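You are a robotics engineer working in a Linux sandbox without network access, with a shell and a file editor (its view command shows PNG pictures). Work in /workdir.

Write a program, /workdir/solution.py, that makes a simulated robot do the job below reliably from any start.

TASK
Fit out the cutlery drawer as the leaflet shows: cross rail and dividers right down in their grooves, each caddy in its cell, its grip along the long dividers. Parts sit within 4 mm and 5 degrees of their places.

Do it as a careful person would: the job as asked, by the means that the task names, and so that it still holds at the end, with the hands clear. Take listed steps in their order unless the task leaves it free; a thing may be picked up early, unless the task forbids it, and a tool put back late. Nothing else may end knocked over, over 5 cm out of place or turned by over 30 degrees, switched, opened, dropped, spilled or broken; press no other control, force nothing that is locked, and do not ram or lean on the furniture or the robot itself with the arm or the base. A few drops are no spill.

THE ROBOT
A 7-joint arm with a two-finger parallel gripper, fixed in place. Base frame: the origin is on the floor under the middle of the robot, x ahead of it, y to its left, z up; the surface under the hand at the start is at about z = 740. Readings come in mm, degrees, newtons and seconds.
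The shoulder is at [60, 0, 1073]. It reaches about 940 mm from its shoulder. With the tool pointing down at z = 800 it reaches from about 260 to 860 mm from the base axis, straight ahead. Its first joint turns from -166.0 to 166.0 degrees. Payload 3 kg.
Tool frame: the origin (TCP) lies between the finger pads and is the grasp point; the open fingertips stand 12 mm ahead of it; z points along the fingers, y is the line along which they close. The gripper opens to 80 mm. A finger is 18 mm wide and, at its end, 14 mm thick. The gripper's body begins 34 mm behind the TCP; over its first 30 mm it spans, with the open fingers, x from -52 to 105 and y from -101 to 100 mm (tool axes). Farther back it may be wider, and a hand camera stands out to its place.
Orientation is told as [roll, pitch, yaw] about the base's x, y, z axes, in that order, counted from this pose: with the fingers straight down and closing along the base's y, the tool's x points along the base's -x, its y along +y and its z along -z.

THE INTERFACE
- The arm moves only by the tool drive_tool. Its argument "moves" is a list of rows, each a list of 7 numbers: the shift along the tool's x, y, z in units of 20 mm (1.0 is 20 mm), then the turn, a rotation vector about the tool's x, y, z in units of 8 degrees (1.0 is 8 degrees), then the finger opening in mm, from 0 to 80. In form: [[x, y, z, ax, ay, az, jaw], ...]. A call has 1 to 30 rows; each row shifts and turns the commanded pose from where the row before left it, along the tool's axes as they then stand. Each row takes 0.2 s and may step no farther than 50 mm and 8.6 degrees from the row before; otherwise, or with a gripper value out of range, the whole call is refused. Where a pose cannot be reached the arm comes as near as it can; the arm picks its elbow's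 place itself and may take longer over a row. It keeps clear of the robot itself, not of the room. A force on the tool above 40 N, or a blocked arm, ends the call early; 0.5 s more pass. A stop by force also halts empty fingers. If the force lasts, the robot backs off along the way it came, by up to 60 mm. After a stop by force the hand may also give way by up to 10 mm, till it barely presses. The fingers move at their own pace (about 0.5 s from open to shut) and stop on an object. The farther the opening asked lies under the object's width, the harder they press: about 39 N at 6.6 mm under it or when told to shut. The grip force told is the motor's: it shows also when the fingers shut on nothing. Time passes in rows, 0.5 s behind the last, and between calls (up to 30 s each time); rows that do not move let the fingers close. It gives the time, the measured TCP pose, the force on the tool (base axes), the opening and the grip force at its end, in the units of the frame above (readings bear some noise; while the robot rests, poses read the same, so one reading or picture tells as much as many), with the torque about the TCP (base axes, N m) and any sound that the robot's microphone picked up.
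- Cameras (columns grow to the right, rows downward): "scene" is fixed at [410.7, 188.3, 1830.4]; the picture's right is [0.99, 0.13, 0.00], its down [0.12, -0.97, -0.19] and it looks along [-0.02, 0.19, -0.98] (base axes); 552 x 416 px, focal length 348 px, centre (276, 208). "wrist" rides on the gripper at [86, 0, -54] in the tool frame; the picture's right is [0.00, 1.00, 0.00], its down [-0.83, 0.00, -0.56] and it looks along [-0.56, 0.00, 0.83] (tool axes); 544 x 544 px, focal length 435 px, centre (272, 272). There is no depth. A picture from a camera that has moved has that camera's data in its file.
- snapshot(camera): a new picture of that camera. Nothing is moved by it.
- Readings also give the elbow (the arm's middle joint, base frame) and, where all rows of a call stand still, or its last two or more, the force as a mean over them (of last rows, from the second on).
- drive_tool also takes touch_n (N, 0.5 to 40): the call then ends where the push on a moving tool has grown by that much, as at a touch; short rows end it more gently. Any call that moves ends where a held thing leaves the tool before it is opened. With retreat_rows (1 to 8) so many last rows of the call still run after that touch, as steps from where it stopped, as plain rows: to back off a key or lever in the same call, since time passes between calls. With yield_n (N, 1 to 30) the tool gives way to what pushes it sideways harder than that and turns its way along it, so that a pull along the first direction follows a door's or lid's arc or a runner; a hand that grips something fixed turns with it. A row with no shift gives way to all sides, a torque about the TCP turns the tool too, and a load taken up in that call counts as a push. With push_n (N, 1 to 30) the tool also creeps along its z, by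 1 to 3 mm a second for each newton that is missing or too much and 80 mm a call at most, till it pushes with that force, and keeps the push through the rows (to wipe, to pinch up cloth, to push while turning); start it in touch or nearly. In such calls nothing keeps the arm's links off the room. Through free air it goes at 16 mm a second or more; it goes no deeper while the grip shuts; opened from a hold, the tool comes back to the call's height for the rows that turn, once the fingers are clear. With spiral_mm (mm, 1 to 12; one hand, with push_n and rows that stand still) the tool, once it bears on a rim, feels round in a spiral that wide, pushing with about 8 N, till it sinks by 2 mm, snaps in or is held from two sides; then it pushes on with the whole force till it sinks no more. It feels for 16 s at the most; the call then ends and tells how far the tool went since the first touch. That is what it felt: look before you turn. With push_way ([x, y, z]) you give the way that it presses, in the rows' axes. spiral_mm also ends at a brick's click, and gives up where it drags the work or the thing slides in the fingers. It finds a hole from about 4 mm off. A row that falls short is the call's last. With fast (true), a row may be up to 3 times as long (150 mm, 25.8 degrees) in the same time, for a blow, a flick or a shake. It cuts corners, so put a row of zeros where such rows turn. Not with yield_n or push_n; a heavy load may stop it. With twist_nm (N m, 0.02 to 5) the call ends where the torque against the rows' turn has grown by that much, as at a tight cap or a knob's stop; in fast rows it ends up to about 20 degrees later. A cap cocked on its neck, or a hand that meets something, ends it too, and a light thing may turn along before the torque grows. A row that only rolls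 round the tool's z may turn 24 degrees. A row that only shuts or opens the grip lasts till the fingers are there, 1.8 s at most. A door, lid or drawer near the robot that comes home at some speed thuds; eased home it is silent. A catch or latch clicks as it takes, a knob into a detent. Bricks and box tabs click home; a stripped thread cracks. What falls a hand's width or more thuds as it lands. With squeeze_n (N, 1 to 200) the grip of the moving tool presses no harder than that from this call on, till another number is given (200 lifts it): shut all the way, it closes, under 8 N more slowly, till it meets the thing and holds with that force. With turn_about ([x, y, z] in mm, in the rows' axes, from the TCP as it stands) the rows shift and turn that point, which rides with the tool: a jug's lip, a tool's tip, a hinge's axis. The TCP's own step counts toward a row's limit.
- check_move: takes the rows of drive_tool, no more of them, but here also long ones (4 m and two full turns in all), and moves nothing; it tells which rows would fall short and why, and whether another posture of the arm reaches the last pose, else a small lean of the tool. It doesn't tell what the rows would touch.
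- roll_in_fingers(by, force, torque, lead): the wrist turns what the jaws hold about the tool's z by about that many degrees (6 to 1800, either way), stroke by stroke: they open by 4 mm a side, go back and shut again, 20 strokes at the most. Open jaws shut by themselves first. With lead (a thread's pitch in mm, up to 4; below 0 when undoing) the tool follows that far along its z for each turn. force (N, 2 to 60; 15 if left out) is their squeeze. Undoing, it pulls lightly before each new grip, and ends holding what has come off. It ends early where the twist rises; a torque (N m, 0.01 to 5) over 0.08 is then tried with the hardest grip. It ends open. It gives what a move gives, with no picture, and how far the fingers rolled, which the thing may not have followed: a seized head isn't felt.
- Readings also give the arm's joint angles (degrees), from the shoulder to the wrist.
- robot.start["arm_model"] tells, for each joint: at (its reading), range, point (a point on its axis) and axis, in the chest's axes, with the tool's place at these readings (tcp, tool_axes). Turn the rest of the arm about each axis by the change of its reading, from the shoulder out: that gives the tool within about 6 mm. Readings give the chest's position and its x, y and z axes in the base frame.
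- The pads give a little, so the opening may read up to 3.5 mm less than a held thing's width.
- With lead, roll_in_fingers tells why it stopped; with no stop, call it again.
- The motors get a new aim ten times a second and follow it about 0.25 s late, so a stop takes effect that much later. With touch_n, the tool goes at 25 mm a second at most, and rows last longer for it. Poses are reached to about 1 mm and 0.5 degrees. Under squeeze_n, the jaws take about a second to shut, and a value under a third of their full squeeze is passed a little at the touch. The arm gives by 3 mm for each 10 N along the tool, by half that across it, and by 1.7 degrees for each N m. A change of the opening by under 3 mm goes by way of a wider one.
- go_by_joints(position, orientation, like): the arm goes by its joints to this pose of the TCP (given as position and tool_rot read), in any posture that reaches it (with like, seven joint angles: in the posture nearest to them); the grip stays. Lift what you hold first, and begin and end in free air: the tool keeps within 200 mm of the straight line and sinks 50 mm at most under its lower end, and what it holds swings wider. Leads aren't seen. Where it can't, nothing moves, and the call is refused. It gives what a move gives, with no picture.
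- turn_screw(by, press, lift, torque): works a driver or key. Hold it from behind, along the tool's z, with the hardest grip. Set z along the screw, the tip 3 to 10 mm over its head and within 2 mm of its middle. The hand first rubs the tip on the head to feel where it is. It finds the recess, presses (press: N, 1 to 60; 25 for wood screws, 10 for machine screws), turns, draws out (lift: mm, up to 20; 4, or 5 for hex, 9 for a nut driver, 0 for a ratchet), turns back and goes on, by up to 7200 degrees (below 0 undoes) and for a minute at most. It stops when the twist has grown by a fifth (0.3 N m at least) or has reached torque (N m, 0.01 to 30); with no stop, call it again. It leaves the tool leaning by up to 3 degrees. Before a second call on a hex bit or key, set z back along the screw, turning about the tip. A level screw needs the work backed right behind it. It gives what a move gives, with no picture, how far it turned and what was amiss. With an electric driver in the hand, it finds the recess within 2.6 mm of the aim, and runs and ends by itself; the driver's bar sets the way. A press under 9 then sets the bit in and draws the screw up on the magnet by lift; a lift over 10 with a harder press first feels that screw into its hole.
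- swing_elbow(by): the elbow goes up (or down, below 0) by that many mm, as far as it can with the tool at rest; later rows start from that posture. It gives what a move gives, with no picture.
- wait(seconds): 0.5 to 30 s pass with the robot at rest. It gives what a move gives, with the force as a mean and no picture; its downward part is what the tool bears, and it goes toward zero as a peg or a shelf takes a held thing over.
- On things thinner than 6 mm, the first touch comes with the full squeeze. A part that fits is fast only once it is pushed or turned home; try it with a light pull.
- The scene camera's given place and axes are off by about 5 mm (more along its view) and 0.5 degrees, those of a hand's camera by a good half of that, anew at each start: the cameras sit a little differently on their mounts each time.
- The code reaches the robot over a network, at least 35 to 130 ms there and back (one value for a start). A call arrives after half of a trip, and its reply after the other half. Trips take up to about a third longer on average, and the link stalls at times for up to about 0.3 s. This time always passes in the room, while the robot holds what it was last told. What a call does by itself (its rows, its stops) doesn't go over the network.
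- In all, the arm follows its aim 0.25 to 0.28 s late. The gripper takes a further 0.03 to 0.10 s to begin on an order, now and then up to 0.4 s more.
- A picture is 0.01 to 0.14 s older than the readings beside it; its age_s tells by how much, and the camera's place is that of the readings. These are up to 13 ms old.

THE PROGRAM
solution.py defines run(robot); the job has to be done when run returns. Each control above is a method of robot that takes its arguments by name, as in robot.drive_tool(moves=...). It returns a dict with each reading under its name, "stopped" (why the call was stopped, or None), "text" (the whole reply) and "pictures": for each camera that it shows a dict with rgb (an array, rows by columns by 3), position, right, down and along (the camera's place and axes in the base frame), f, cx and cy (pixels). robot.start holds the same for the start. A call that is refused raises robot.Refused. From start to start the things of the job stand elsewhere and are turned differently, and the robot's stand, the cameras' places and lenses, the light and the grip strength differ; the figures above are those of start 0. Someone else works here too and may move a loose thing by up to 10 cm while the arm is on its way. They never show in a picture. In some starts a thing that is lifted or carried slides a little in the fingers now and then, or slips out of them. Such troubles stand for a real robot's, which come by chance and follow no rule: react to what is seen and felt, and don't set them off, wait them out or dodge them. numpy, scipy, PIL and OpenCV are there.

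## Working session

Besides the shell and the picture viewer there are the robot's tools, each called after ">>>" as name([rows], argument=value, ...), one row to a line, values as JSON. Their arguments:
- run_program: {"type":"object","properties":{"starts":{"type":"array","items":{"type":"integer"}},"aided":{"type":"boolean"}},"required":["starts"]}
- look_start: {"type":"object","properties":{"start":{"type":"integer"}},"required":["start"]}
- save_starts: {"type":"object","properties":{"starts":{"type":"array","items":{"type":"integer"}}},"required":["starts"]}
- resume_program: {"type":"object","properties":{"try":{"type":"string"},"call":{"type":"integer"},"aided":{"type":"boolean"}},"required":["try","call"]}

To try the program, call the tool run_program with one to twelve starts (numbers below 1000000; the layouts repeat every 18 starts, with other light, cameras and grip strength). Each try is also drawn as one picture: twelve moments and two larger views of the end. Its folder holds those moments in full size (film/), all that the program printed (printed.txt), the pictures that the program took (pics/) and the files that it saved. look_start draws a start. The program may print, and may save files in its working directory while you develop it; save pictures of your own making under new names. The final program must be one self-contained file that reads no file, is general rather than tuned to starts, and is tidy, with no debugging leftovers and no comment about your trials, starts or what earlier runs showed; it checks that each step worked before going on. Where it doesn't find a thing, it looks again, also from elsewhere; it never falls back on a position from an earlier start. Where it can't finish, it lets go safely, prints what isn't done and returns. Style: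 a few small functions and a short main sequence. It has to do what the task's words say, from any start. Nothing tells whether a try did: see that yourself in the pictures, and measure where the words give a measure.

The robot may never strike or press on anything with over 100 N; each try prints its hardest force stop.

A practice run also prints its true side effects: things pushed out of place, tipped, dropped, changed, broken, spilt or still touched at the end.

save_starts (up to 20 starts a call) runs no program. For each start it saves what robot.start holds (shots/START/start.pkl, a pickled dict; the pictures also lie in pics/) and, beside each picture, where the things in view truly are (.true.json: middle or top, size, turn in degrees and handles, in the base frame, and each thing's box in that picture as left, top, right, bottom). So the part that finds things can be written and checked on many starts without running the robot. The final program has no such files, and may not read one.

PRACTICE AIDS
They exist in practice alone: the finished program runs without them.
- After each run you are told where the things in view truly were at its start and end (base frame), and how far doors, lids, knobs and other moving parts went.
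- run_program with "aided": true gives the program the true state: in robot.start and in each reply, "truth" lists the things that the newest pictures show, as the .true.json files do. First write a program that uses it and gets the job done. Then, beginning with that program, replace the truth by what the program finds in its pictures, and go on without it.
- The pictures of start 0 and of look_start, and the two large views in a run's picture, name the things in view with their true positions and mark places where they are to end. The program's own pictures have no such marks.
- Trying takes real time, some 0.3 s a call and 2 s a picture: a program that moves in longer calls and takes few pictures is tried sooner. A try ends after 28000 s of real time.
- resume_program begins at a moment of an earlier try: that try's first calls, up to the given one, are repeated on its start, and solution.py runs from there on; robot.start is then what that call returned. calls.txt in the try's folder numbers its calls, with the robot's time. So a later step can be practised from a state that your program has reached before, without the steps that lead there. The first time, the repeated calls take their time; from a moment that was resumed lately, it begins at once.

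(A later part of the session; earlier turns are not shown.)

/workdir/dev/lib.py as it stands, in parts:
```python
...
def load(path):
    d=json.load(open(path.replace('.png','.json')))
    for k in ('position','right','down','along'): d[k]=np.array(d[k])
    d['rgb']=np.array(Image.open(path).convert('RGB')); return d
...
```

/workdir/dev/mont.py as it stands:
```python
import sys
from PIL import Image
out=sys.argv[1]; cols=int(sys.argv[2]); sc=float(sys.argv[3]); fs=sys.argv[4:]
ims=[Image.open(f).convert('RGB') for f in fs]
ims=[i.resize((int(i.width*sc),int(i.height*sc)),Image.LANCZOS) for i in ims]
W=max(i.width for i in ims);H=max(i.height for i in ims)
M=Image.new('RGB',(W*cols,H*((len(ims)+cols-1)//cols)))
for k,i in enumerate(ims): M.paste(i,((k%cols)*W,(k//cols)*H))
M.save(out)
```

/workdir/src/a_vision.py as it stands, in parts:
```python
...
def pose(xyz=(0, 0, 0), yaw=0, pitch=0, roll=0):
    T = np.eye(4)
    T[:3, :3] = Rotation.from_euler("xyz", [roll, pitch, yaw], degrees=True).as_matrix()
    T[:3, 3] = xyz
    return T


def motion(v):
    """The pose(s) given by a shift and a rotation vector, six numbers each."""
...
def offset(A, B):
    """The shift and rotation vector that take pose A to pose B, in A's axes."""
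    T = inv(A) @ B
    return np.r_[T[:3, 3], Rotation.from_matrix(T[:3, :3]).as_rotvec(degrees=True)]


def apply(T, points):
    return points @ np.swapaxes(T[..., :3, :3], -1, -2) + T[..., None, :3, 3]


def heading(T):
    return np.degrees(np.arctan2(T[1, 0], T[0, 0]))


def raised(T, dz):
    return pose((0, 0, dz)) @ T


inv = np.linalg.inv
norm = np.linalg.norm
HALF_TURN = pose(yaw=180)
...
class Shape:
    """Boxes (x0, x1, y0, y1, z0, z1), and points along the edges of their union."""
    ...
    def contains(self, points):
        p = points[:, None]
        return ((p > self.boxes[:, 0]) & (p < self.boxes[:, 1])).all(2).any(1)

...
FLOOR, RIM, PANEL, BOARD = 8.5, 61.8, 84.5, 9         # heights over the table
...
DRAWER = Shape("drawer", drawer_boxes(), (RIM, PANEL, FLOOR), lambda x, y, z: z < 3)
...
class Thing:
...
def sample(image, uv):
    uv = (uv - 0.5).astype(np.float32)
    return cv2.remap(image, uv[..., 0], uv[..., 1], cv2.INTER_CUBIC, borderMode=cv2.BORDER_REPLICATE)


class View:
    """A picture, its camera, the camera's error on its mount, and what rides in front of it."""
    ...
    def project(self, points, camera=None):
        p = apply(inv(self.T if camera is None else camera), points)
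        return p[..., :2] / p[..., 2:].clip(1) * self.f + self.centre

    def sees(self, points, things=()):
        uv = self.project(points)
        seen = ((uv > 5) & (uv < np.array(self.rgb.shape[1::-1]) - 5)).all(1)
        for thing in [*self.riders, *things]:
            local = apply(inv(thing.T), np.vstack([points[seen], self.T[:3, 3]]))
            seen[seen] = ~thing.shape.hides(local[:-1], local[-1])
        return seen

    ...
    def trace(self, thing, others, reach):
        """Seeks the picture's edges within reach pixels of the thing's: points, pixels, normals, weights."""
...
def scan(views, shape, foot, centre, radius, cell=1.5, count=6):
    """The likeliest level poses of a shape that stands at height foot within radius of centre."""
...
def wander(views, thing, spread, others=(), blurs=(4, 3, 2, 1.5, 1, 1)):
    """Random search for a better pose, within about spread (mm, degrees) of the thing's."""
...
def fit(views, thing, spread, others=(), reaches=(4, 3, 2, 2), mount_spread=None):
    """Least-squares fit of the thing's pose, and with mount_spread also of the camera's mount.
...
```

```bash
cd /workdir; cat > src/b_arm.py <<'E'


# ---------------------------------------------------------------- the arm
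# The hand's frame lies at the TCP and stands upright when the fingers point down:
# the wrist camera sits at its -x and looks towards its +x.

SHOULDER = np.array([60, 0, 1073])
TOOL_AXES = np.array([-1, 1, -1, -1, 1, -1])
CAMERA = pose((-86.4, -0.2, 54.4), yaw=90, roll=124.2 + 90) @ pose(yaw=0)
CAMERA[:3, :3] = np.array([[0, 1, 0], [0.8275, 0, 0.5615], [0.5615, 0, -0.8275]]).T
FINGER = Shape("finger", [(-11, 11, -1, 20, -13, 10), (-13, 13, 2, 32, 10, 45)])


class Trouble(Exception):
    """A step did not work."""


def angles(H):
    """Yaw, pitch and roll of a hand pose, the yaw told within the wrist's range."""
    roll, pitch, yaw = Rotation.from_matrix(H[:3, :3]).as_euler("xyz", degrees=True)
    middle = bearing(H[:3, 3]) + 45
    return np.array([middle + (yaw - middle + 180) % 360 - 180, pitch, roll])


def bearing(point):
    return np.degrees(np.arctan2(point[1] - SHOULDER[1], point[0] - SHOULDER[0]))


def reachable(H):
    up = H[:3, 2]
    arm = H[:3, 3] + 207 * up - SHOULDER
    stretch = np.hypot(arm @ up, norm(np.cross(arm, up)) - 88)
    return 300 < stretch < 704 and abs(angles(H)[0] - bearing(H[:3, 3]) - 45) < 156


class Arm:
    def __init__(self, robot):
        self.robot, self.jaw, self.mount, self.load = robot, 80, np.eye(4), None
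        self.note(robot.start)

    def note(self, reading):
        self.H = pose(reading["position"], *reading["tool_rot"][::-1])
        self.force, self.torque = np.array(reading["ft_force"]), np.array(reading["wrist_torque"])
        self.width, self.stopped = reading["gripper_width"], reading["stopped"]

    def drive(self, path, rest=2, **options):
        """Goes through a list of hand poses and rests; False if the robot stopped early."""
        rows = [offset(a, b) * TOOL_AXES / [20, 20, 20, 8, 8, 8] for a, b in zip([self.H, *path], path)]
        rows = [[*map(float, row), float(self.jaw)] for row in rows + [np.zeros(6)] * rest]
        for first in range(0, len(rows), 30):
            self.note(self.robot.drive_tool(moves=rows[first:first + 30], **options))
            if self.stopped:
                return False
        return True

    def move(self, H, step=45, **options):
        a, b = (np.r_[T[:3, 3], angles(T)] for T in (self.H, H))
        count = int(max(norm((b - a)[:3]) / step, norm((b - a)[3:]) / 7.5)) + 1
        return self.drive([pose(v[:3], *v[3:]) for v in np.linspace(a, b, count + 1)[1:]], **options)

    def go(self, H, exact=False, step=45):
        """Moves through free air."""
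        for _ in range(4):
            if not self.move(H, step):
                raise Trouble(f"the arm was stopped: {self.stopped}")
            miss = offset(self.H, H)
            if norm(miss[:3]) < (1.1 if exact else 8) and norm(miss[3:]) < (0.5 if exact else 3):
                return
        if norm(miss[:3]) > 8 or norm(miss[3:]) > 3:
            raise Trouble("the arm can't reach its aim")

    def snap(self):
        view = View(self.robot.snapshot(camera="wrist")["pictures"]["wrist"], self.mount)
        view.hand = view.stated @ inv(CAMERA)
        view.riders = [Thing(FINGER, view.hand @ pose(yaw=turn) @ pose((0, self.width / 2, 0))) for turn in (0, 180)]
        return view

    def look(self, point, distance, turn, slope):
        """A picture of a point from that far, heading turn degrees off the arm's own way and slope degrees down."""
        for share in np.linspace(1, 0, 11):
            aim = pose(point, bearing(point) + turn * share, pitch=slope * share + 35 * (1 - share) - 55.8)
            H = aim @ pose(-distance * CAMERA[:3, 2] - CAMERA[:3, 3])
            if reachable(H):
                break
        self.go(H)
        return self.snap()


# ---------------------------------------------------------------- finding things

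def find_drawer(arm):
    """Finds the drawer and, from the same pictures, how the wrist camera sits on its mount."""
    scene = View(arm.robot.snapshot(camera="scene")["pictures"]["scene"])
    for guess in scan([scene], DRAWER, 740, SHOULDER, 900, cell=4, count=4):
        middle = guess[:3, 3] + [0, 0, RIM / 2]
        views = [arm.look(middle, 400, 0, 85)]
        found = []
        for turn in (np.eye(4), HALF_TURN):
            drawer = Thing(DRAWER, guess @ turn)
            wander(views, drawer, [10, 10, 4, 0, 0, 1.5], blurs=(8, 6, 4, 3, 2, 1.5))
            found.append((fit(views, drawer, [5, 5, 5, 0, 0, 2]), drawer))
        quality, drawer = max(found, key=lambda pair: pair[0])
        print('drawer', [round(float(f[0]), 2) for f in found])
        if quality < 0.55:
            continue
        views += [arm.look(middle, *spot) for spot in ((330, -80, 65), (330, 0, 58), (330, 90, 60), (360, 175, 70))]
        quality = fit(views, drawer, [9, 9, 9, 0, 0, 3], reaches=(12, 8, 6, 4, 3, 2, 2),
                      mount_spread=[3, 3, 3, 0.3, 0.3, 0.3])
        arm.mount = inv(views[0].stated) @ views[0].T
        print('drawer', quality, drawer.T[:3, 3], heading(drawer.T), 'mount', offset(np.eye(4), arm.mount))
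        if quality > 0.55:
            return drawer
    raise Trouble("the drawer isn't found")
E
cat > dev/collect.py <<'E'

import pickle
np.set_printoptions(suppress=True,linewidth=200,precision=2)
def run(robot):
    log=[]
    snap0=Arm.snap
    class Rec:
        start=robot.start
        def __getattr__(s,k): return getattr(robot,k)
        def snapshot(s,camera):
            o=robot.snapshot(camera=camera); log.append((camera,o['pictures'][camera],arm.width,arm.H,o.get('truth'))); return o
    arm=Arm(Rec())
    try:
        drawer=find_drawer(arm)
        for s in (-1,1):
            p=(drawer.T@pose((s*330,0,40)))[:3,3]
            arm.look(p,450,-50,72); arm.look(p,450,50,72)
    finally:
        pickle.dump((log,drawer.T,arm.mount),open('log.pkl','wb'))
E
cat src/a_vision.py src/b_arm.py dev/collect.py > solution.py
```

```text
(no output)
```

>>> run_program(starts=[0,2,3,7,12,14], aided=true)

```text
start 0: the program ran to its end; ended at 44 s after 19 calls; force stops 0; side effects: none; picture: runs/007_start0/film.png
truly, at the start (base frame, mm): cutlery drawer box middle [462.0, 476.0, 782.0], turned -45.0 degrees; notched cross rail middle [290.0, 646.0, 774.0], turned 53.0 degrees; long divider middle [170.0, 736.0, 774.0], turned 53.0 degrees; long divider middle [210.0, 706.0, 774.0], turned 53.0 degrees; long divider middle [250.0, 676.0, 774.0], turned 53.0 degrees; short divider middle [555.0, 204.0, 774.0], turned 44.0 degrees; short divider middle [611.0, 146.0, 774.0], turned 44.0 degrees; green caddy middle [669.0, 338.0, 775.0], turned 175.0 degrees; white caddy middle [726.0, 196.0, 775.0], turned 82.0 degrees; white caddy middle [760.0, 450.0, 766.0], turned -161.0 degrees; green caddy middle [829.0, 388.0, 766.0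], turned -144.0 degrees; cutlery drawer parts board middle [659.0, 248.0, 752.0], turned -46.0 degrees
truly, at the end (base frame, mm): cutlery drawer box middle [462.0, 476.0, 782.0], turned -45.0 degrees; notched cross rail middle [290.0, 646.0, 774.0], turned 53.0 degrees; long divider middle [170.0, 736.0, 774.0], turned 53.0 degrees; long divider middle [210.0, 706.0, 774.0], turned 53.0 degrees; long divider middle [250.0, 676.0, 774.0], turned 53.0 degrees; short divider middle [555.0, 204.0, 774.0], turned 44.0 degrees; short divider middle [611.0, 146.0, 774.0], turned 44.0 degrees; green caddy middle [669.0, 338.0, 775.0], turned 175.0 degrees; white caddy middle [726.0, 196.0, 775.0], turned 82.0 degrees; white caddy middle [760.0, 450.0, 766.0], turned -161.0 degrees; green caddy middle [829.0, 388.0, 766.0], turned -144.0 degrees; cutlery drawer parts board middle [659.0, 248.0, 752.0], turned -46.0 degrees
drawer [0.75, 0.89]
drawer 0.8660778 [479.87 493.68 739.7 ] -45.08119872453496 mount [-0.72 -0.97  0.49 -0.21  0.27 -0.05]

start 2: the program ran to its end; ended at 47 s after 20 calls; force stops 0; side effects: none; picture: runs/007_start2/film.png
truly, at the start (base frame, mm): cutlery drawer box middle [472.0, 502.0, 782.0], turned 131.0 degrees; notched cross rail middle [276.0, 651.0, 774.0], turned 51.0 degrees; long divider middle [160.0, 746.0, 774.0], turned 51.0 degrees; long divider middle [199.0, 714.0, 774.0], turned 51.0 degrees; long divider middle [237.0, 683.0, 774.0], turned 51.0 degrees; short divider middle [559.0, 212.0, 774.0], turned 45.0 degrees; short divider middle [615.0, 156.0, 774.0], turned 45.0 degrees; green caddy middle [626.0, 293.0, 775.0], turned -45.0 degrees; white caddy middle [697.0, 223.0, 775.0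], turned -45.0 degrees; white caddy middle [701.0, 392.0, 775.0], turned -140.0 degrees; green caddy middle [775.0, 249.0, 775.0], turned -135.0 degrees; cutlery drawer parts board middle [218.0, 698.0, 752.0], turned -39.0 degrees
truly, at the end (base frame, mm): cutlery drawer box middle [472.0, 502.0, 782.0], turned 131.0 degrees; notched cross rail middle [276.0, 651.0, 774.0], turned 51.0 degrees; long divider middle [160.0, 746.0, 774.0], turned 51.0 degrees; long divider middle [199.0, 714.0, 774.0], turned 51.0 degrees; long divider middle [237.0, 683.0, 774.0], turned 51.0 degrees; short divider middle [559.0, 212.0, 774.0], turned 45.0 degrees; short divider middle [615.0, 156.0, 774.0], turned 45.0 degrees; green caddy middle [626.0, 293.0, 775.0], turned -45.0 degrees; white caddy middle [697.0, 223.0, 775.0], turned -45.0 degrees; white caddy middle [701.0, 392.0, 775.0], turned -140.0 degrees; green caddy middle [775.0, 249.0, 775.0], turned -135.0 degrees; cutlery drawer parts board middle [218.0, 698.0, 752.0], turned -39.0 degrees
drawer [0.96, 0.75]
drawer 0.92718333 [452.79 486.9  740.04] 130.8726616770811 mount [-0.35 -1.46 -0.74 -0.06 -0.03  0.22]

start 3: the program ran to its end; ended at 45 s after 19 calls; force stops 0; side effects: none; picture: runs/007_start3/film.png
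truly, at the start (base frame, mm): cutlery drawer box middle [389.0, 428.0, 782.0], turned -43.0 degrees; notched cross rail middle [195.0, 564.0, 774.0], turned 45.0 degrees; long divider middle [89.0, 671.0, 774.0], turned 45.0 degrees; long divider middle [124.0, 636.0, 774.0], turned 45.0 degrees; long divider middle [160.0, 600.0, 774.0], turned 45.0 degrees; short divider middle [488.0, 141.0, 774.0], turned 45.0 degrees; short divider middle [544.0, 85.0, 774.0], turned 45.0 degrees; green caddy middle [528.0, 212.0, 775.0], turned 123.0 degrees; white caddy middle [651.0, 102.0, 775.0], turned 126.0 degrees; white caddy middle [614.0, 355.0, 775.0], turned 14.0 degrees; green caddy middle [769.0, 245.0, 772.0], turned -152.0 degrees; cutlery drawer parts board middle [142.0, 618.0, 752.0], turned -45.0 degrees
truly, at the end (base frame, mm): cutlery drawer box middle [389.0, 428.0, 782.0], turned -43.0 degrees; notched cross rail middle [195.0, 564.0, 774.0], turned 45.0 degrees; long divider middle [89.0, 671.0, 774.0], turned 45.0 degrees; long divider middle [124.0, 636.0, 774.0], turned 45.0 degrees; long divider middle [160.0, 600.0, 774.0], turned 45.0 degrees; short divider middle [488.0, 141.0, 774.0], turned 45.0 degrees; short divider middle [544.0, 85.0, 774.0], turned 45.0 degrees; green caddy middle [528.0, 212.0, 775.0], turned 123.0 degrees; white caddy middle [651.0, 102.0, 775.0], turned 126.0 degrees; white caddy middle [614.0, 355.0, 775.0], turned 14.0 degrees; green caddy middle [769.0, 245.0, 772.0], turned -152.0 degrees; cutlery drawer parts board middle [590.0, 187.0, 752.0], turned -45.0 degrees
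drawer [0.85, 0.69]
drawer 0.833747 [405.65 447.74 740.23] -42.739029134309824 mount [ 1.56 -1.07 -1.55 -0.   -0.22  0.23]

start 7: the program ran to its end; ended at 43 s after 19 calls; force stops 0; side effects: none; picture: runs/007_start7/film.png
truly, at the start (base frame, mm): cutlery drawer box middle [436.0, 625.0, 782.0], turned -45.0 degrees; notched cross rail middle [240.0, 758.0, 774.0], turned 52.0 degrees; long divider middle [122.0, 851.0, 774.0], turned 52.0 degrees; long divider middle [162.0, 820.0, 774.0], turned 52.0 degrees; long divider middle [201.0, 789.0, 774.0], turned 52.0 degrees; short divider middle [510.0, 311.0, 774.0], turned 43.0 degrees; short divider middle [564.0, 252.0, 774.0], turned 43.0 degrees; green caddy middle [587.0, 370.0, 775.0], turned 112.0 degrees; white caddy middle [659.0, 281.0, 775.0], turned -132.0 degrees; white caddy middle [622.0, 511.0, 775.0], turned 146.0 degrees; green caddy middle [716.0, 338.0, 775.0], turned 120.0 degrees; cutlery drawer parts board middle [614.0, 353.0, 752.0], turned -47.0 degrees
truly, at the end (base frame, mm): cutlery drawer box middle [436.0, 625.0, 782.0], turned -45.0 degrees; notched cross rail middle [240.0, 758.0, 774.0], turned 52.0 degrees; long divider middle [122.0, 851.0, 774.0], turned 52.0 degrees; long divider middle [162.0, 820.0, 774.0], turned 52.0 degrees; long divider middle [201.0, 789.0, 774.0], turned 52.0 degrees; short divider middle [510.0, 311.0, 774.0], turned 43.0 degrees; short divider middle [564.0, 252.0, 774.0], turned 43.0 degrees; green caddy middle [587.0, 370.0, 775.0], turned 112.0 degrees; white caddy middle [659.0, 281.0, 775.0], turned -132.0 degrees; white caddy middle [622.0, 511.0, 775.0], turned 146.0 degrees; green caddy middle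 [716.0, 338.0, 775.0], turned 120.0 degrees; cutlery drawer parts board middle [614.0, 353.0, 752.0], turned -47.0 degrees
drawer [0.78, 0.89]
drawer 0.8884086 [452.47 642.24 741.69] -44.88277025235172 mount [ 2.18  3.48  0.88  0.06 -0.15  0.01]

start 12: the program ran to its end; ended at 45 s after 19 calls; force stops 0; side effects: none; picture: runs/007_start12/film.png
truly, at the start (base frame, mm): cutlery drawer box middle [388.0, 425.0, 782.0], turned -46.0 degrees; notched cross rail middle [210.0, 564.0, 774.0], turned 46.0 degrees; long divider middle [103.0, 669.0, 774.0], turned 46.0 degrees; long divider middle [138.0, 634.0, 774.0], turned 46.0 degrees; long divider middle [174.0, 599.0, 774.0], turned 46.0 degrees; short divider middle [478.0, 138.0, 774.0], turned 45.0 degrees; short divider middle [534.0, 82.0, 774.0], turned 45.0 degrees; green caddy middle [541.0, 200.0, 775.0], turned -7.0 degrees; white caddy middle [610.0, 123.0, 775.0], turned -158.0 degrees; white caddy middle [651.0, 357.0, 771.0], turned 61.0 degrees; green caddy middle [752.0, 235.0, 774.0], turned 161.0 degrees; cutlery drawer parts board middle [156.0, 617.0, 752.0], turned -44.0 degrees
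truly, at the end (base frame, mm): cutlery drawer box middle [388.0, 425.0, 782.0], turned -46.0 degrees; notched cross rail middle [210.0, 564.0, 774.0], turned 46.0 degrees; long divider middle [103.0, 669.0, 774.0], turned 46.0 degrees; long divider middle [138.0, 634.0, 774.0], turned 46.0 degrees; long divider middle [174.0, 599.0, 774.0], turned 46.0 degrees; short divider middle [478.0, 138.0, 774.0], turned 45.0 degrees; short divider middle [534.0, 82.0, 774.0], turned 45.0 degrees; green caddy middle [541.0, 200.0, 775.0], turned -7.0 degrees; white caddy middle [610.0, 123.0, 775.0], turned -158.0 degrees; white caddy middle [651.0, 357.0, 771.0], turned 61.0 degrees; green caddy middle [752.0, 235.0, 774.0], turned 161.0 degrees; cutlery drawer parts board middle [581.0, 184.0, 752.0], turned -45.0 degrees
drawer [0.79, 0.95]
drawer 0.9201305 [405.79 441.93 739.73] -45.86285495170957 mount [-1.59 -1.02 -5.   -0.15 -0.16 -0.16]

start 14: the program ran to its end; ended at 44 s after 19 calls; force stops 0; side effects: none; picture: runs/007_start14/film.png
truly, at the start (base frame, mm): cutlery drawer box middle [463.0, 495.0, 782.0], turned -46.0 degrees; notched cross rail middle [309.0, 678.0, 774.0], turned 50.0 degrees; long divider middle [195.0, 776.0, 774.0], turned 50.0 degrees; long divider middle [233.0, 743.0, 774.0], turned 50.0 degrees; long divider middle [271.0, 711.0, 774.0], turned 50.0 degrees; short divider middle [541.0, 206.0, 774.0], turned 42.0 degrees; short divider middle [594.0, 146.0, 774.0], turned 42.0 degrees; green caddy middle [578.0, 293.0, 775.0], turned -93.0 degrees; white caddy middle [724.0, 129.0, 773.0], turned 180.0 degrees; white caddy middle [653.0, 378.0, 775.0], turned -107.0 degrees; green caddy middle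 [840.0, 401.0, 766.0], turned 48.0 degrees; cutlery drawer parts board middle [646.0, 245.0, 752.0], turned -48.0 degrees
truly, at the end (base frame, mm): cutlery drawer box middle [463.0, 495.0, 782.0], turned -46.0 degrees; notched cross rail middle [309.0, 678.0, 774.0], turned 50.0 degrees; long divider middle [195.0, 776.0, 774.0], turned 50.0 degrees; long divider middle [233.0, 743.0, 774.0], turned 50.0 degrees; long divider middle [271.0, 711.0, 774.0], turned 50.0 degrees; short divider middle [541.0, 206.0, 774.0], turned 42.0 degrees; short divider middle [594.0, 146.0, 774.0], turned 42.0 degrees; green caddy middle [578.0, 293.0, 775.0], turned -93.0 degrees; white caddy middle [724.0, 129.0, 773.0], turned 180.0 degrees; white caddy middle [653.0, 378.0, 775.0], turned -107.0 degrees; green caddy middle [840.0, 401.0, 766.0], turned 48.0 degrees; cutlery drawer parts board middle [646.0, 245.0, 752.0], turned -48.0 degrees
drawer [0.74, 0.86]
drawer 0.88443726 [480.14 512.75 740.53] -45.711125456252844 mount [-1.26  2.14  2.71 -0.22  0.01  0.12]
```

```bash
cd /workdir; ls runs
```

```text
002_start1
003_start4
004_start4
005_start4
006_start4
007_start0
007_start12
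007_start14
007_start2
007_start3
007_start7
```

```bash
cd /workdir; cat > src/c_find.py <<'E'


def colour_of(views, thing):
    """Green, white or wood, going by the upper edges of the thing."""
    shape = thing.shape
    points = apply(thing.T, np.linspace([-20, 0, shape.high[2]], [20, 0, shape.high[2]], 20))
    if shape is CADDY:
        points = np.vstack([points, *(apply(thing.T, np.linspace([-20, y, 34], [20, y, 34], 20)) for y in (-26.5, 26.5))])
    pixels = np.vstack([sample(view.rgb, view.project(points)[None])[0][view.sees(points)] for view in views])
    red, green, blue = np.median(pixels, 0) + 1 if len(pixels) else (1, 1, 1)
    thing.rgb = (red, green, blue)
    return "green" if green > 1.05 * red else "white" if blue > 0.68 * red else "wood"


def study(views, shape, T, others=()):
    """The part that best explains the pictures near pose T, and how well it does so."""
    if shape is CADDY:
        guesses = [(CADDY, T @ turn) for turn in (np.eye(4), pose(yaw=90))]
        spread, hold = [2, 2, 4, 6, 6, 3], [5, 5, 5, 8, 8, 5]
    else:
        guesses = [(SHORT, T)] if shape is SHORT else [(RAIL, T), (LONG, T), (LONG, T @ HALF_TURN)]
        spread, hold = [4, 1.5, 1, 0, 0, 30 / shape.high[0]], [5, 5, 2, 0.3, 0.3, 2]
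    found = []
    for shape, T in guesses:
        part = Thing(shape, T)
        wander(views, part, spread, others, blurs=(2.5, 2, 1.5, 1, 1))
        part.quality = fit(views, part, hold, others, reaches=(3, 2, 2))
        found.append(part)
    part = max(found, key=lambda part: part.quality)
    part.all = [round(float(p.quality), 2) for p in found]
    part.colour = colour_of(views, part)
    return part
E
cat > dev/common.py <<'E'
import sys,time,pickle,json,glob
src=''.join(open(f).read() for f in sorted(glob.glob('src/*.py')))
exec(compile(src,'solution','exec'))
np.set_printoptions(suppress=True,linewidth=220,precision=1)
def mkview(pic,width,mount):
    view=View(pic,mount);view.hand=view.stated@inv(CAMERA)
    view.riders=[Thing(FINGER,view.hand@pose(yaw=t)@pose((0,width/2,0))) for t in (0,180)]
    return view
def truth(s):
    seen={}
    for c in ('scene','wrist'):
        for t in json.load(open(f'shots/{s%18}/pics/000_{c}.true.json'))['things']: seen[(t['name'],tuple(t['centre']))]=t
    return list(seen.values())
from PIL import Image
def draw(view,things,sc=2):
    im=cv2.resize(np.clip(view.rgb*(120/view.rgb.mean()),0,255).astype(np.uint8),None,fx=sc,fy=sc,interpolation=cv2.INTER_CUBIC)
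    for th in things:
        a,uv,n,w=view.trace(th,[t for t in things if t is not th],2)
        p=view.project(apply(th.T,a));e=((p-uv)*n).sum(1)
        for (u,v),e,w in zip(p,e,w): cv2.circle(im,(int(u*sc),int(v*sc)),1,(0,0,255) if w==0 else (0,255,0) if abs(e)<.9 else (255,0,0),-1)
    return im
E
cat > dev/t_find.py <<'E'
exec(open('dev/common.py').read())
for run in sys.argv[1:]:
    s=int(run.split('start')[1]);log,DT,mount=pickle.load(open(run+'/log.pkl','rb'));tr=truth(s)
    V=[mkview(l[1],l[2],mount) for l in log[-4:]];drawer=Thing(DRAWER,DT)
    print('==',s)
    for k,sg in enumerate((-1,1)):
        views=V[2*k:2*k+2];c=(DT@pose((sg*330,0,40)))[:3,3]
        for shape in (LONG,SHORT,CADDY):
            t0=time.time();out=[];got=[]
            for T in scan(views,shape,DT[2,3]+(BOARD if shape is not CADDY else 6),c,280,count=12):
                if any(g.shape.contains(apply(inv(g.T),T[None,:3,3]+[0,0,1]))[0] or norm(g.T[:2,3]-T[:2,3])<25 for g in got): continue
                p=study(views,shape,T,[drawer])
                if p.quality>.6: got.append(p)
                mid=apply(p.T,np.array([[0,0,25.]]))[0]
                t=min(tr,key=lambda t:norm(mid-t['centre']))
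                ok=norm(mid-t['centre'])<5
                tilt=np.degrees(np.arccos(p.T[2,2]))
                dy=(heading(p.T)-t['yaw']+(90 if shape is CADDY else 0)+90)%180-90
                if ok: out.append(f"{t['name'][:9]}={p.shape.name[:5]}/{p.colour} {p.all} e{norm(mid[:2]-t['centre'][:2]):.1f} {dy:.0f}° t{tilt:.0f}/{t['tilt']}"+(f" h{heading(p.T):.0f}" if shape is LONG else f" {np.array(p.rgb)/p.rgb[0]*100}"))
                else: out.append(f"x{p.quality:.2f}{p.colour[:2]}")
            good=[o for o in out if o[0]!='x'];bad=sorted(o for o in out if o[0]=='x')
            print(' ',shape.name[:5],f'{time.time()-t0:.0f}s',''.join('x' if o[0]=='x' else 'O' for o in out),bad[-2:])
            for g in good: print('      ',g)
E
python3 dev/t_find.py runs/007_start0 runs/007_start14
```

```text
== 0
  long  11s OOOOxx ['x0.52wo', 'x0.97wo']
       long divi=long /wood [0.73, 0.97, 0.8] e1.0 -0° t0/0 h53
       long divi=long /wood [0.63, 0.89, 0.76] e0.9 -0° t0/0 h53
       long divi=long /wood [0.61, 0.89, 0.7] e0.9 -0° t0/0 h53
       notched c=cross/wood [0.9, 0.66, 0.69] e0.7 0° t0/0 h53
  short 3s xxxxxxxx ['x0.91wo', 'x0.95wo']
  caddy 8s xxxxxxxxxxxx ['x0.49wo', 'x0.53wo']
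  long  19s xxxxxxxxxxxx ['x0.54wo', 'x0.96wo']
  short 3s OxxOxxxxxxxx ['x0.59gr', 'x0.62wh']
       short div=short/wood [0.94] e0.8 0° t0/0 [100.   69.7  46.3]
       short div=short/wood [0.88] e1.0 0° t0/0 [100.   69.9  44.2]
  caddy 4s OOOOx ['x0.49wo']
       green cad=caddy/green [0.62, 0.41] e0.6 -0° t2/0 [100.  118.2  86.9]
       white cad=caddy/white [0.7, 0.44] e1.1 2° t9/0 [100.   91.5  81.4]
       green cad=caddy/green [0.68, 0.46] e1.6 0° t1/0 [100.  122.2  93.1]
       white cad=caddy/white [0.69, 0.52] e1.6 -0° t4/0 [100.   91.4  83.4]
== 14
  long  13s OOOxxxOx ['x0.49wh', 'x0.89wo']
       long divi=long /wood [0.65, 0.9, 0.76] e1.3 -0° t0/0 h50
       long divi=long /wood [0.63, 0.91, 0.75] e1.2 -0° t0/0 h50
       long divi=long /wood [0.61, 0.87, 0.74] e1.1 -0° t0/0 h50
       notched c=cross/wood [0.87, 0.67, 0.59] e1.0 -0° t0/0 h50
  short 2s xxxxxxxxx ['x0.83wo', 'x0.88wo']
  caddy 8s xxxxxxxxxxxx ['x0.45wo', 'x0.47wo']
  long  13s xxxxxxxxx ['x0.57wo', 'x0.73wo']
  short 3s OxOxOxxxxxx ['x0.66gr', 'x0.67wo']
       white cad=short/white [0.43] e1.9 -86° t0/11 [100.   97.9  95. ]
       short div=short/wood [0.89] e0.5 -0° t0/0 [100.   74.3  50.8]
       white cad=short/white [0.62] e1.4 -90° t0/0 [100.   93.3  85. ]
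  caddy 3s OOOOx ['x0.45wo']
       white cad=caddy/white [0.87, 0.48] e1.2 0° t0/0 [100.   95.2  89.6]
       green cad=caddy/green [0.74, 0.52] e1.4 -0° t1/0 [100.  130.7  99.2]
       green cad=caddy/green [0.64, 0.43] e0.6 -2° t3/0 [100.  130.5 102.7]
       white cad=caddy/white [0.65, 0.53] e0.3 -1° t11/11 [100.   92.8  85. ]
```

```bash
cd /workdir; P=runs/007_start14/pics; python3 dev/mont.py pics/a.png 2 1.1 $(ls $P/*wrist.png | tail -2)
```

```text
(no output)
```

View /workdir/pics/a.png

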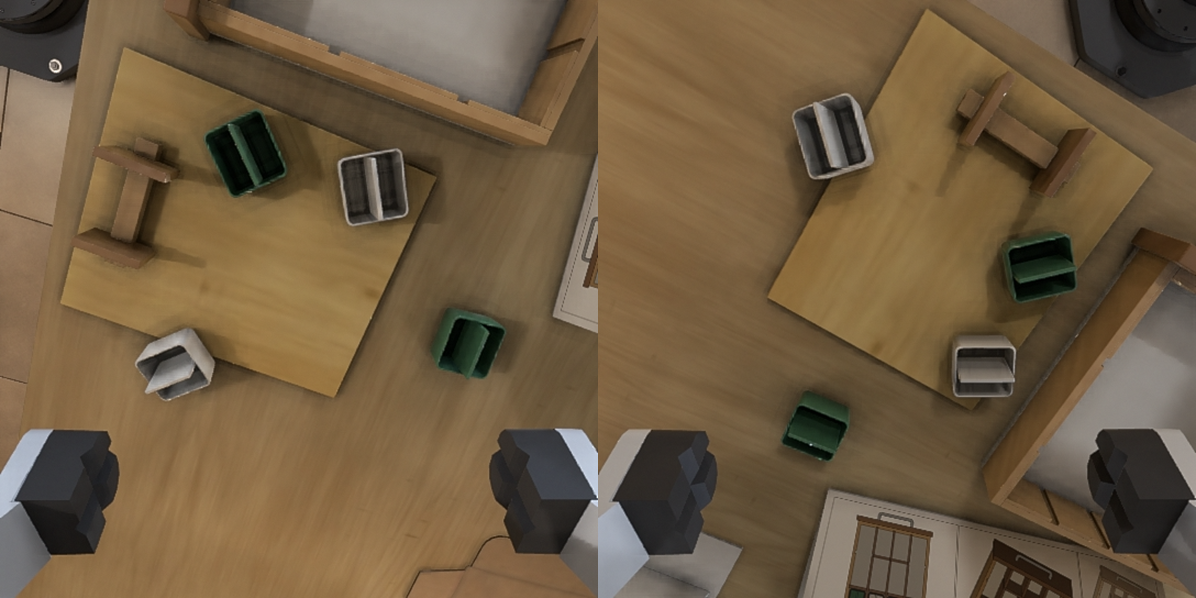

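```bash
cd /workdir; python3 - <<'E'
s=open('src/b_arm.py').read()
s=s.replace("""CAMERA = pose((-86.4, -0.2, 54.4), yaw=90, roll=124.2 + 90) @ pose(yaw=0)
CAMERA[:3, :3] = np.array([[0, 1, 0], [0.8275, 0, 0.5615], [0.5615, 0, -0.8275]]).T
""","""CAMERA = pose((-86.4, -0.2, 54.4), yaw=90, roll=145.84)
""")
open('src/b_arm.py','w').write(s)
E
cat >> src/c_find.py <<'E'


def middle(thing):
    return apply(thing.T, (thing.shape.low + thing.shape.high)[None] / 2)[0]


def over_drawer(drawer, T, margin):
    x, y, _ = (inv(drawer.T) @ T)[:3, 3]
    return abs(x) < 140 + margin and -164 - margin < y < 146 + margin


def survey(views, shape, drawer, centre):
    """The parts of one shape that stand around a point outside the drawer."""
    found, tries = [], 0
    for T in scan(views, shape, drawer.T[2, 3] + (6 if shape is CADDY else BOARD), centre, 280, count=60):
        near = [apply(inv(part.T), T[None, :3, 3])[0] for part in found]
        if (over_drawer(drawer, T, 12) or any(abs(x) < 2 * shape.high[0] and abs(y) < 30 for x, y, _ in near)
                or (colour_of(views, Thing(shape, T)) == "wood") == (shape is CADDY)):
            continue
        part, tries = study(views, shape, T, [drawer, *found]), tries + 1
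        if part.quality > (0.56 if shape is CADDY else 0.72):
            found.append(part)
        if tries - len(found) > 4:
            break
    return [part for part in found if part.shape is shape]
E
cat > src/d_job.py <<'E'


# ---------------------------------------------------------------- the job

HAND = np.array([(x, y, 34) for x in range(-52, 53, 13) for y in np.linspace(-101, 101, 21)]
                + [(x, y, 34) for x in range(-105, -52, 13) for y in (-30, -15, 0, 15, 30)], float)
LANDMARKS = {RAIL: [-131, -PITCH, 0, PITCH, 131], LONG: [-137, SHORT_Y, 137], SHORT: [-30, 30], CADDY: [-26, 26]}


class Job:
    def __init__(self, arm):
        self.arm, self.drawer, self.placed, self.last_seen = arm, find_drawer(arm), [], {}

    def seek(self, shape):
        """Looks around the drawer, first where such a part was last seen."""
        sides = [(self.drawer.T @ pose((x, 0, 40)))[:3, 3] for x in (330, -330)]
        sides.sort(key=bearing, reverse=shape in (RAIL, LONG))
        for spot in sides:
            views = [self.arm.look(spot, 430, turn, 70) for turn in (-45, 45)]
            parts = survey(views, shape, self.drawer, spot)
            print(shape.name, [(p.colour, p.all, middle(p)) for p in parts])
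            if parts:
                return min(parts, key=lambda part: norm(middle(part) - SHOULDER)), views
        raise Trouble(f"no {shape.name} is found")

    def grasp_for(self, part):
        shape, options = part.shape, []
        base = pose(apply(part.T, np.array([[0, 0, shape.high[2] - 6]]))[0], heading(part.T))
        for turn, along, lean in itertools.product((0, 180), range(-100, 101, 4), (0, -4, 4, -8, 8, -12, 12)):
            marks = (np.array(LANDMARKS[shape]) - along) * np.cos(np.radians(turn))
            if abs(along) > shape.high[0] - 25 or abs(marks).min() < 15 or not ((-66 < marks) & (marks < -20)).any():
                continue
            H = base @ pose((along, 0, 0), turn, lean)
            cost = abs(along) / 8 + abs(lean) + abs(angles(H)[0] - bearing(H[:3, 3]) - 20) / 200
            options.append((cost, H))
        for _, H in sorted(options, key=lambda option: option[0]):
            if reachable(H) and reachable(raised(H, 100)):
                return H
        raise Trouble(f"the {shape.name} is out of reach")

    def pick(self, shape):
        arm = self.arm
        part, views = self.seek(shape)
        arm.jaw = 22 if shape is CADDY else 30
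        arm.go(raised(self.grasp_for(part), 75))
        view = arm.snap()
        q = fit([*views, view], part, [3, 3, 3, 3, 3, 3] if shape is CADDY else [3, 3, 3, .3, .3, 2], [self.drawer])
        print('close', q, middle(part), heading(part.T))
        H = self.grasp_for(part)
        arm.go(raised(H, 25), exact=True)
        if not arm.move(H, touch_n=6):
            raise Trouble("the hand met something")
        arm.jaw = 0
        arm.drive([], rest=3)
        print('grip', arm.width, arm.force, arm.torque, offset(H, arm.H))
        view = arm.snap()
        grip = inv(view.hand) @ part.T
        print('expected', offset(np.eye(4), grip))
        arm.go(raised(arm.H, 105), step=25)
        return part, grip
E
cat > dev/exp.py <<'E'

import pickle
np.set_printoptions(suppress=True,linewidth=200,precision=2)
def run(robot):
    log=[]
    class Rec:
        start=robot.start
        def __getattr__(s,k): return getattr(robot,k)
        def snapshot(s,camera):
            o=robot.snapshot(camera=camera); log.append((camera,o['pictures'][camera],arm.width,arm.H,o.get('truth'))); return o
    arm=Arm(Rec())
    try:
        job=Job(arm);drawer=job.drawer
        part,grip=job.pick(RAIL)
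        slot=drawer.T@pose((0,RAIL_Y,FLOOR))
        H=min((slot@t@inv(grip) for t in (np.eye(4),HALF_TURN)),key=lambda H:abs(angles(H)[0]-angles(arm.H)[0]))
        arm.go(raised(H,220));arm.snap()
        arm.go(raised(H,65),exact=True);arm.snap()
        robot.snapshot(camera='scene')
    finally:
        pickle.dump((log,drawer.T,arm.mount,grip,H),open('log.pkl','wb'))
E
cat src/*.py dev/exp.py > solution.py; python3 -c "
exec(open('dev/common.py').read()); print(CAMERA.round(4)*100)"
```

```text
[[    0.     82.8    56.1 -8640. ]
 [  100.      0.     -0.    -20. ]
 [   -0.     56.1   -82.8  5440. ]
 [    0.      0.      0.    100. ]]
```

>>> run_program(starts=[4])

```text
start 4: the program ran to its end; ended at 69 s after 29 calls; force stops 0; side effects: cd rail is still touched; picture: runs/008_start4/film.png
truly, at the start (base frame, mm): cutlery drawer box middle [299.0, 410.0, 782.0], turned -44.0 degrees; notched cross rail middle [109.0, 551.0, 774.0], turned 44.0 degrees; long divider middle [4.0, 658.0, 774.0], turned 44.0 degrees; long divider middle [39.0, 622.0, 774.0], turned 44.0 degrees; long divider middle [74.0, 586.0, 774.0], turned 44.0 degrees; short divider middle [425.0, 121.0, 774.0], turned 46.0 degrees; short divider middle [483.0, 66.0, 774.0], turned 46.0 degrees; green caddy middle [511.0, 206.0, 775.0], turned 135.0 degrees; white caddy middle [654.0, 91.0, 772.0], turned 36.0 degrees; white caddy middle [497.0, 294.0, 775.0], turned -50.0 degrees; green caddy middle [653.0, 213.0, 775.0], turned 62.0 degrees; cutlery drawer parts board middle [527.0, 169.0, 752.0], turned -44.0 degrees
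truly, at the end (base frame, mm): cutlery drawer box middle [299.0, 410.0, 782.0], turned -44.0 degrees; notched cross rail middle [365.0, 477.0, 839.0], turned -44.0 degrees; long divider middle [4.0, 658.0, 774.0], turned 44.0 degrees; long divider middle [39.0, 622.0, 774.0], turned 44.0 degrees; long divider middle [74.0, 586.0, 774.0], turned 44.0 degrees; green caddy middle [511.0, 206.0, 775.0], turned 135.0 degrees; white caddy middle [654.0, 91.0, 772.0], turned 36.0 degrees; white caddy middle [497.0, 294.0, 775.0], turned -50.0 degrees; green caddy middle [653.0, 213.0, 775.0], turned 62.0 degrees; cutlery drawer leaflet middle [586.0, 657.0, 873.0], turned -53.0 degrees; cutlery drawer parts board middle [57.0, 604.0, 752.0], turned -46.0 degrees; cutlery drawer parts board middle [527.0, 169.0, 752.0], turned -44.0 degrees
drawer [0.9, 0.75]
drawer 0.8589546 [317.09 427.67 739.83] -43.92591269651005 mount [-4.16 -1.98 -3.33 -0.1   0.09 -0.08]
cross rail [('wood', [0.87, 0.68, 0.69], array([109.71, 550.09, 773.71]))]
close 0.8704867 [109.79 550.06 773.84] 44.43865431650569
grip 8.0 [-1.  -1.1  0.6] [-0.04  0.02 -0.02] [-0.21  0.49 -0.54  0.    0.5  -0.04]
expected [ 16.07  -0.22 -43.77  -0.12  -0.57  -0.02]
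```

```bash
cd /workdir; cat > dev/t_hand.py <<'E'
exec(open('dev/common.py').read())
np.set_printoptions(precision=2)
log,DT,mount,grip,H=pickle.load(open(sys.argv[1]+'/log.pkl','rb'))
W=[l for l in log if l[0]=='wrist'];ims=[]
for l in W[-3:]:
    v=mkview(l[1],l[2],mount);p=Thing(RAIL,v.hand@grip)
    q=fit([v],p,[3,3,3,.05,2,1],reaches=(20,12,8,4,3))
    print(q,offset(np.eye(4),inv(v.hand)@p.T),'read-cam',offset(v.hand,l[3]))
    d=Thing(DRAWER,DT);q=fit([v],d,[2,2,0,0,0,1],[p]);print('  drawer',q,offset(DT,d.T))
    ims.append(draw(v,[p,d],1))
Image.fromarray(np.hstack(ims)).save('pics/a.png')
E
python3 dev/t_hand.py runs/008_start4
```

```text
0.9172015 [ 15.36  -0.74 -43.32  -0.12  -0.5    0.11] read-cam [-0.57  0.37 -0.45  0.11 -0.   -0.05]
  drawer 0 [-0.  0.  0.  0.  0.  0.]
0.88960457 [ 17.07  -0.78 -43.92  -0.12  -1.24   0.05] read-cam [-0.61 -0.33 -0.75  0.06  0.17 -0.07]
  drawer 0.8392272 [ 0.63 -0.2   0.    0.    0.    0.05]
0.84797925 [ 16.82  -0.67 -44.43  -0.12  -0.85   0.11] read-cam [-0.95 -0.36 -0.31  0.05  0.14 -0.07]
  drawer 0.8450161 [-0.01 -0.21  0.    0.    0.    0.08]
```

View /workdir/pics/a.png

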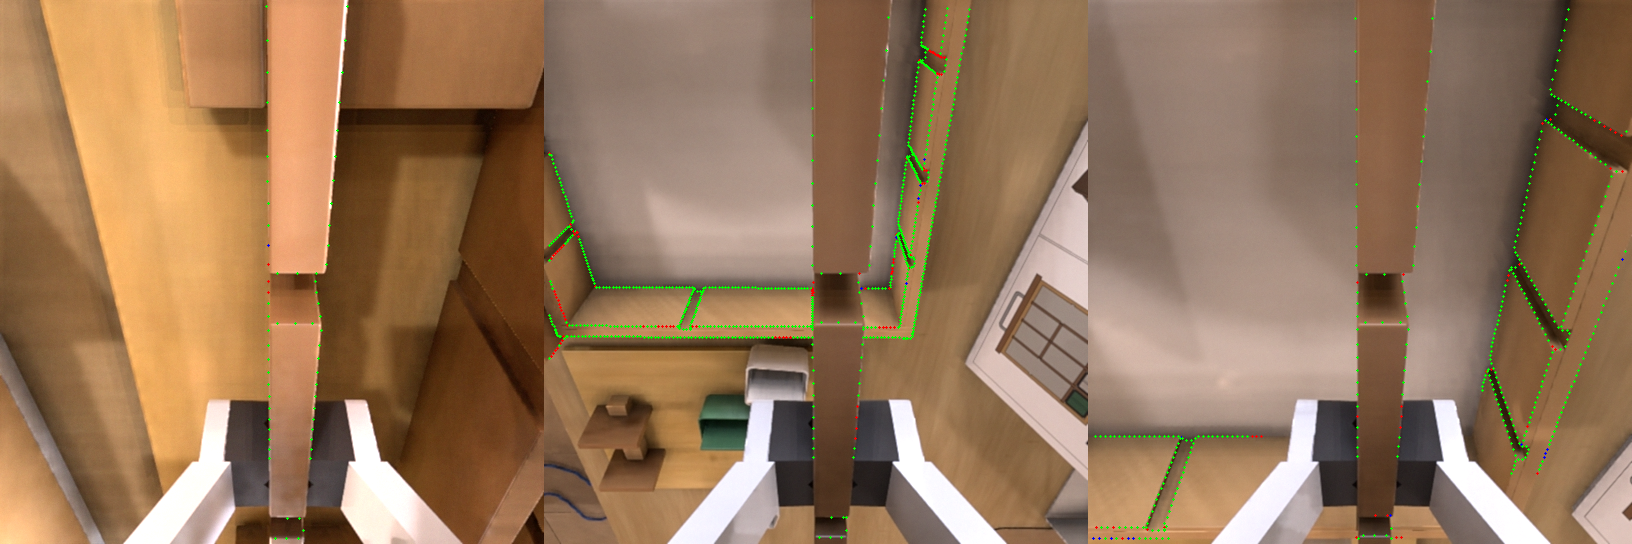

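```bash
cd /workdir; python3 - <<'E' > dev/exp2.py
import pickle,numpy as np
log,DT,mount,grip,H=pickle.load(open('runs/008_start4/log.pkl','rb'))
print(f'''
np.set_printoptions(suppress=True,linewidth=200,precision=2)
DT=np.array({DT.tolist()})
def run(robot):
    arm=Arm(robot);arm.jaw=0;arm.mount=motion([-3.8,-1.5,-3.85,-.04,.02,-.05])
    grip=pose((16.1,-0.2,-43.8))
    slot=DT@pose((0,RAIL_Y,FLOOR))
    if abs(offset(slot,arm.H)[5])>90: slot=slot@HALF_TURN
    H=slot@inv(grip)
    for dx,dy in [(0,0),(0,.7),(0,1.4),(0,2.1),(0,-.7),(0,-1.4),(0,-2.1),(.7,0),(1.4,0),(2.1,0),(-.7,0),(-1.4,0),(-2.1,0)]:
        arm.go(raised(H@pose((dx,dy,0)),57),exact=True)
        a=offset(slot,arm.snap().hand@grip)
        arm.move(raised(arm.H,-10),step=1.5,touch_n=2.5,rest=3)
        v=arm.snap();b=offset(slot,v.hand@grip)
        print('before',a[[0,1,2,5]],'after',b,'F',arm.H[:3,:3].T@arm.force,'M',arm.H[:3,:3].T@arm.torque,(arm.stopped or '')[:12])
        arm.move(raised(arm.H,62-b[2]))
''')
E
cat src/*.py dev/exp2.py > solution.py; tail -3 runs/008_start4/calls.txt
```

```text
27 69.2 s drive_tool
28 69.3 s snapshot
29 69.4 s snapshot
```

>>> resume_program(try="008_start4", call=27, aided=true)

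```text
start 4: the program ran to its end; ended at 131 s after 67 calls; force stops 0; side effects: cd rail is still touched; picture: runs/009_start4/film.png
truly, at the start (base frame, mm): cutlery drawer box middle [299.0, 410.0, 782.0], turned -44.0 degrees; notched cross rail middle [109.0, 551.0, 774.0], turned 44.0 degrees; long divider middle [4.0, 658.0, 774.0], turned 44.0 degrees; long divider middle [39.0, 622.0, 774.0], turned 44.0 degrees; long divider middle [74.0, 586.0, 774.0], turned 44.0 degrees; short divider middle [425.0, 121.0, 774.0], turned 46.0 degrees; short divider middle [483.0, 66.0, 774.0], turned 46.0 degrees; green caddy middle [511.0, 206.0, 775.0], turned 135.0 degrees; white caddy middle [654.0, 91.0, 772.0], turned 36.0 degrees; white caddy middle [497.0, 294.0, 775.0], turned -50.0 degrees; green caddy middle [653.0, 213.0, 775.0], turned 62.0 degrees; cutlery drawer parts board middle [527.0, 169.0, 752.0], turned -44.0 degrees
truly, at the end (base frame, mm): cutlery drawer box middle [299.0, 410.0, 782.0], turned -44.0 degrees; notched cross rail middle [362.0, 479.0, 835.0], turned -44.0 degrees; long divider middle [4.0, 658.0, 774.0], turned 44.0 degrees; long divider middle [39.0, 622.0, 774.0], turned 44.0 degrees; long divider middle [74.0, 586.0, 774.0], turned 44.0 degrees; green caddy middle [511.0, 206.0, 775.0], turned 135.0 degrees; white caddy middle [654.0, 91.0, 772.0], turned 36.0 degrees; white caddy middle [497.0, 294.0, 775.0], turned -50.0 degrees; green caddy middle [653.0, 213.0, 775.0], turned 62.0 degrees; cutlery drawer leaflet middle [586.0, 657.0, 873.0], turned -53.0 degrees; cutlery drawer parts board middle [57.0, 604.0, 752.0], turned -46.0 degrees; cutlery drawer parts board middle [527.0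, 169.0, 752.0], turned -44.0 degrees
before [ 1.12  0.45 57.14 -0.03] after [ 1.13  0.57 48.24  0.   -0.32 -0.04] F [ 0.16  1.13 -1.6 ] M [-0.01  0.02  0.01] 
before [ 1.49  0.56 57.7  -0.03] after [ 1.38  0.94 52.06  0.11 -0.21 -0.01] F [-0.58 -0.7  -0.9 ] M [ 0.    0.04 -0.  ] stopped in r
before [ 0.82  1.94 57.32 -0.04] after [ 1.09  2.13 53.46  0.12 -0.16 -0.02] F [-0.22 -0.49  0.6 ] M [-0.03  0.    0.03] stopped in r
before [ 0.95  1.66 57.63  0.29] after [ 0.6   2.47 52.98 -0.37 -0.28  0.39] F [-1.22 -0.89 -0.4 ] M [-0.01  0.02  0.06] stopped in r
before [ 1.53  0.1  57.83  0.28] after [ 1.13 -0.33 48.08  0.06  0.16  0.13] F [-0.93 -0.19  0.5 ] M [ 0.08  0.01 -0.11] stopped in r
before [ 1.05 -1.76 57.09 -0.21] after [ 0.77 -1.22 53.88  0.04  0.16 -0.24] F [ 0.99  0.13 -0.5 ] M [-0.01 -0.02 -0.04] stopped in r
before [ 1.49 -2.34 56.82  0.3 ] after [ 1.11 -2.37 53.69 -0.03 -0.34  0.25] F [ 0.21 -0.22  0.5 ] M [0.   0.11 0.01] stopped in r
before [ 1.44  0.04 57.02 -0.22] after [ 1.29  0.43 52.08  0.03  0.17 -0.21] F [-0.   0.   0.3] M [ 0.02 -0.01 -0.07] stopped in r
before [ 1.47  0.27 57.16  0.29] after [ 2.69  0.32 53.57 -0.35 -0.11  0.3 ] F [-0.   -0.14 -0.8 ] M [ 0.   -0.    0.02] stopped in r
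before [ 2.97  0.49 56.65 -0.01] after [ 3.08  0.61 52.86  0.13 -0.38 -0.03] F [ 0.72  0.69 -0.7 ] M [-0.01 -0.05  0.  ] stopped in r
before [ 0.92  0.42 57.1  -0.01] after [ 0.99  0.37 48.1  -0.2   0.1  -0.02] F [-0.21 -0.35 -1.3 ] M [-0.01 -0.01 -0.  ] 
before [-1.12 -0.32 57.63 -0.01] after [-0.12 -0.11 51.46 -0.22  0.12 -0.01] F [ 0.29 -0.   -0.7 ] M [-0.02 -0.01 -0.02] stopped in r
before [-1.45  0.04 57.25 -0.02] after [-2.09  0.31 53.19  0.11 -0.01  0.  ] F [-0.23 -0.77  0.1 ] M [-0.03  0.13 -0.01] stopped in r
```

```bash
cd /workdir; python3 - <<'E' > dev/exp2.py
import pickle,numpy as np
log,DT,mount,grip,H=pickle.load(open('runs/008_start4/log.pkl','rb'))
print(f'''
np.set_printoptions(suppress=True,linewidth=200,precision=1)
DT=np.array({DT.tolist()})
def run(robot):
    arm=Arm(robot);arm.jaw=0;arm.mount=motion([-3.8,-1.5,-3.85,-.04,.02,-.05])
    grip=pose((15.4,-0.2,-43.8))
    slot=DT@pose((0,RAIL_Y,FLOOR))
    if abs(offset(slot,arm.H)[5])>90: slot=slot@HALF_TURN
    H=pose((-.9,.35,-.5))@slot@inv(grip)
    v=arm.snap();H=pose(arm.H[:3,3]-v.hand[:3,3])@slot@inv(grip)
    for dx,dy,dw in [(0,1.5,0),(1.5,0,0),(-1.5,-1.2,0),(0,0,.7),(1.2,1,-.5),(0,-2,0)]:
        arm.go(raised(H@pose((dx,dy,0),dw),57),exact=True)
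        arm.move(raised(arm.H,-10),step=1.5,touch_n=3,rest=3)
        C=arm.H;print('--',dx,dy,dw,offset(H,C))
        for r in (1,1.5,2,2.5,3):
            if offset(H,arm.H)[2]<46: break
            C=arm.H;t0=robot.wait(seconds=.5)['time']
            arm.drive([C@pose((r*np.cos(a),r*np.sin(a),0)) for a in np.radians(np.arange(0,361,45))]+[C],rest=0,push_n=3)
            print('   r',r,offset(H,arm.H),'F',arm.H[:3,:3].T@arm.force,'M',10*arm.H[:3,:3].T@arm.torque,(arm.stopped or '')[:60])
        arm.move(raised(arm.H,64-offset(H,arm.H)[2]),step=10)
        v=arm.snap();p=Thing(RAIL,v.hand@grip);q=fit([v],p,[3,3,3,.05,2,1],reaches=(30,20,12,8,4,3))
        d=Thing(DRAWER,DT);fit([v],d,[2,2,0,0,0,1],[p],reaches=(8,4,2,2))
        print('   grip',round(q,2),offset(grip,inv(v.hand)@p.T),'drawer',offset(DT,d.T))
''')
E
cat src/*.py dev/exp2.py > solution.py
```

```text
(no output)
```

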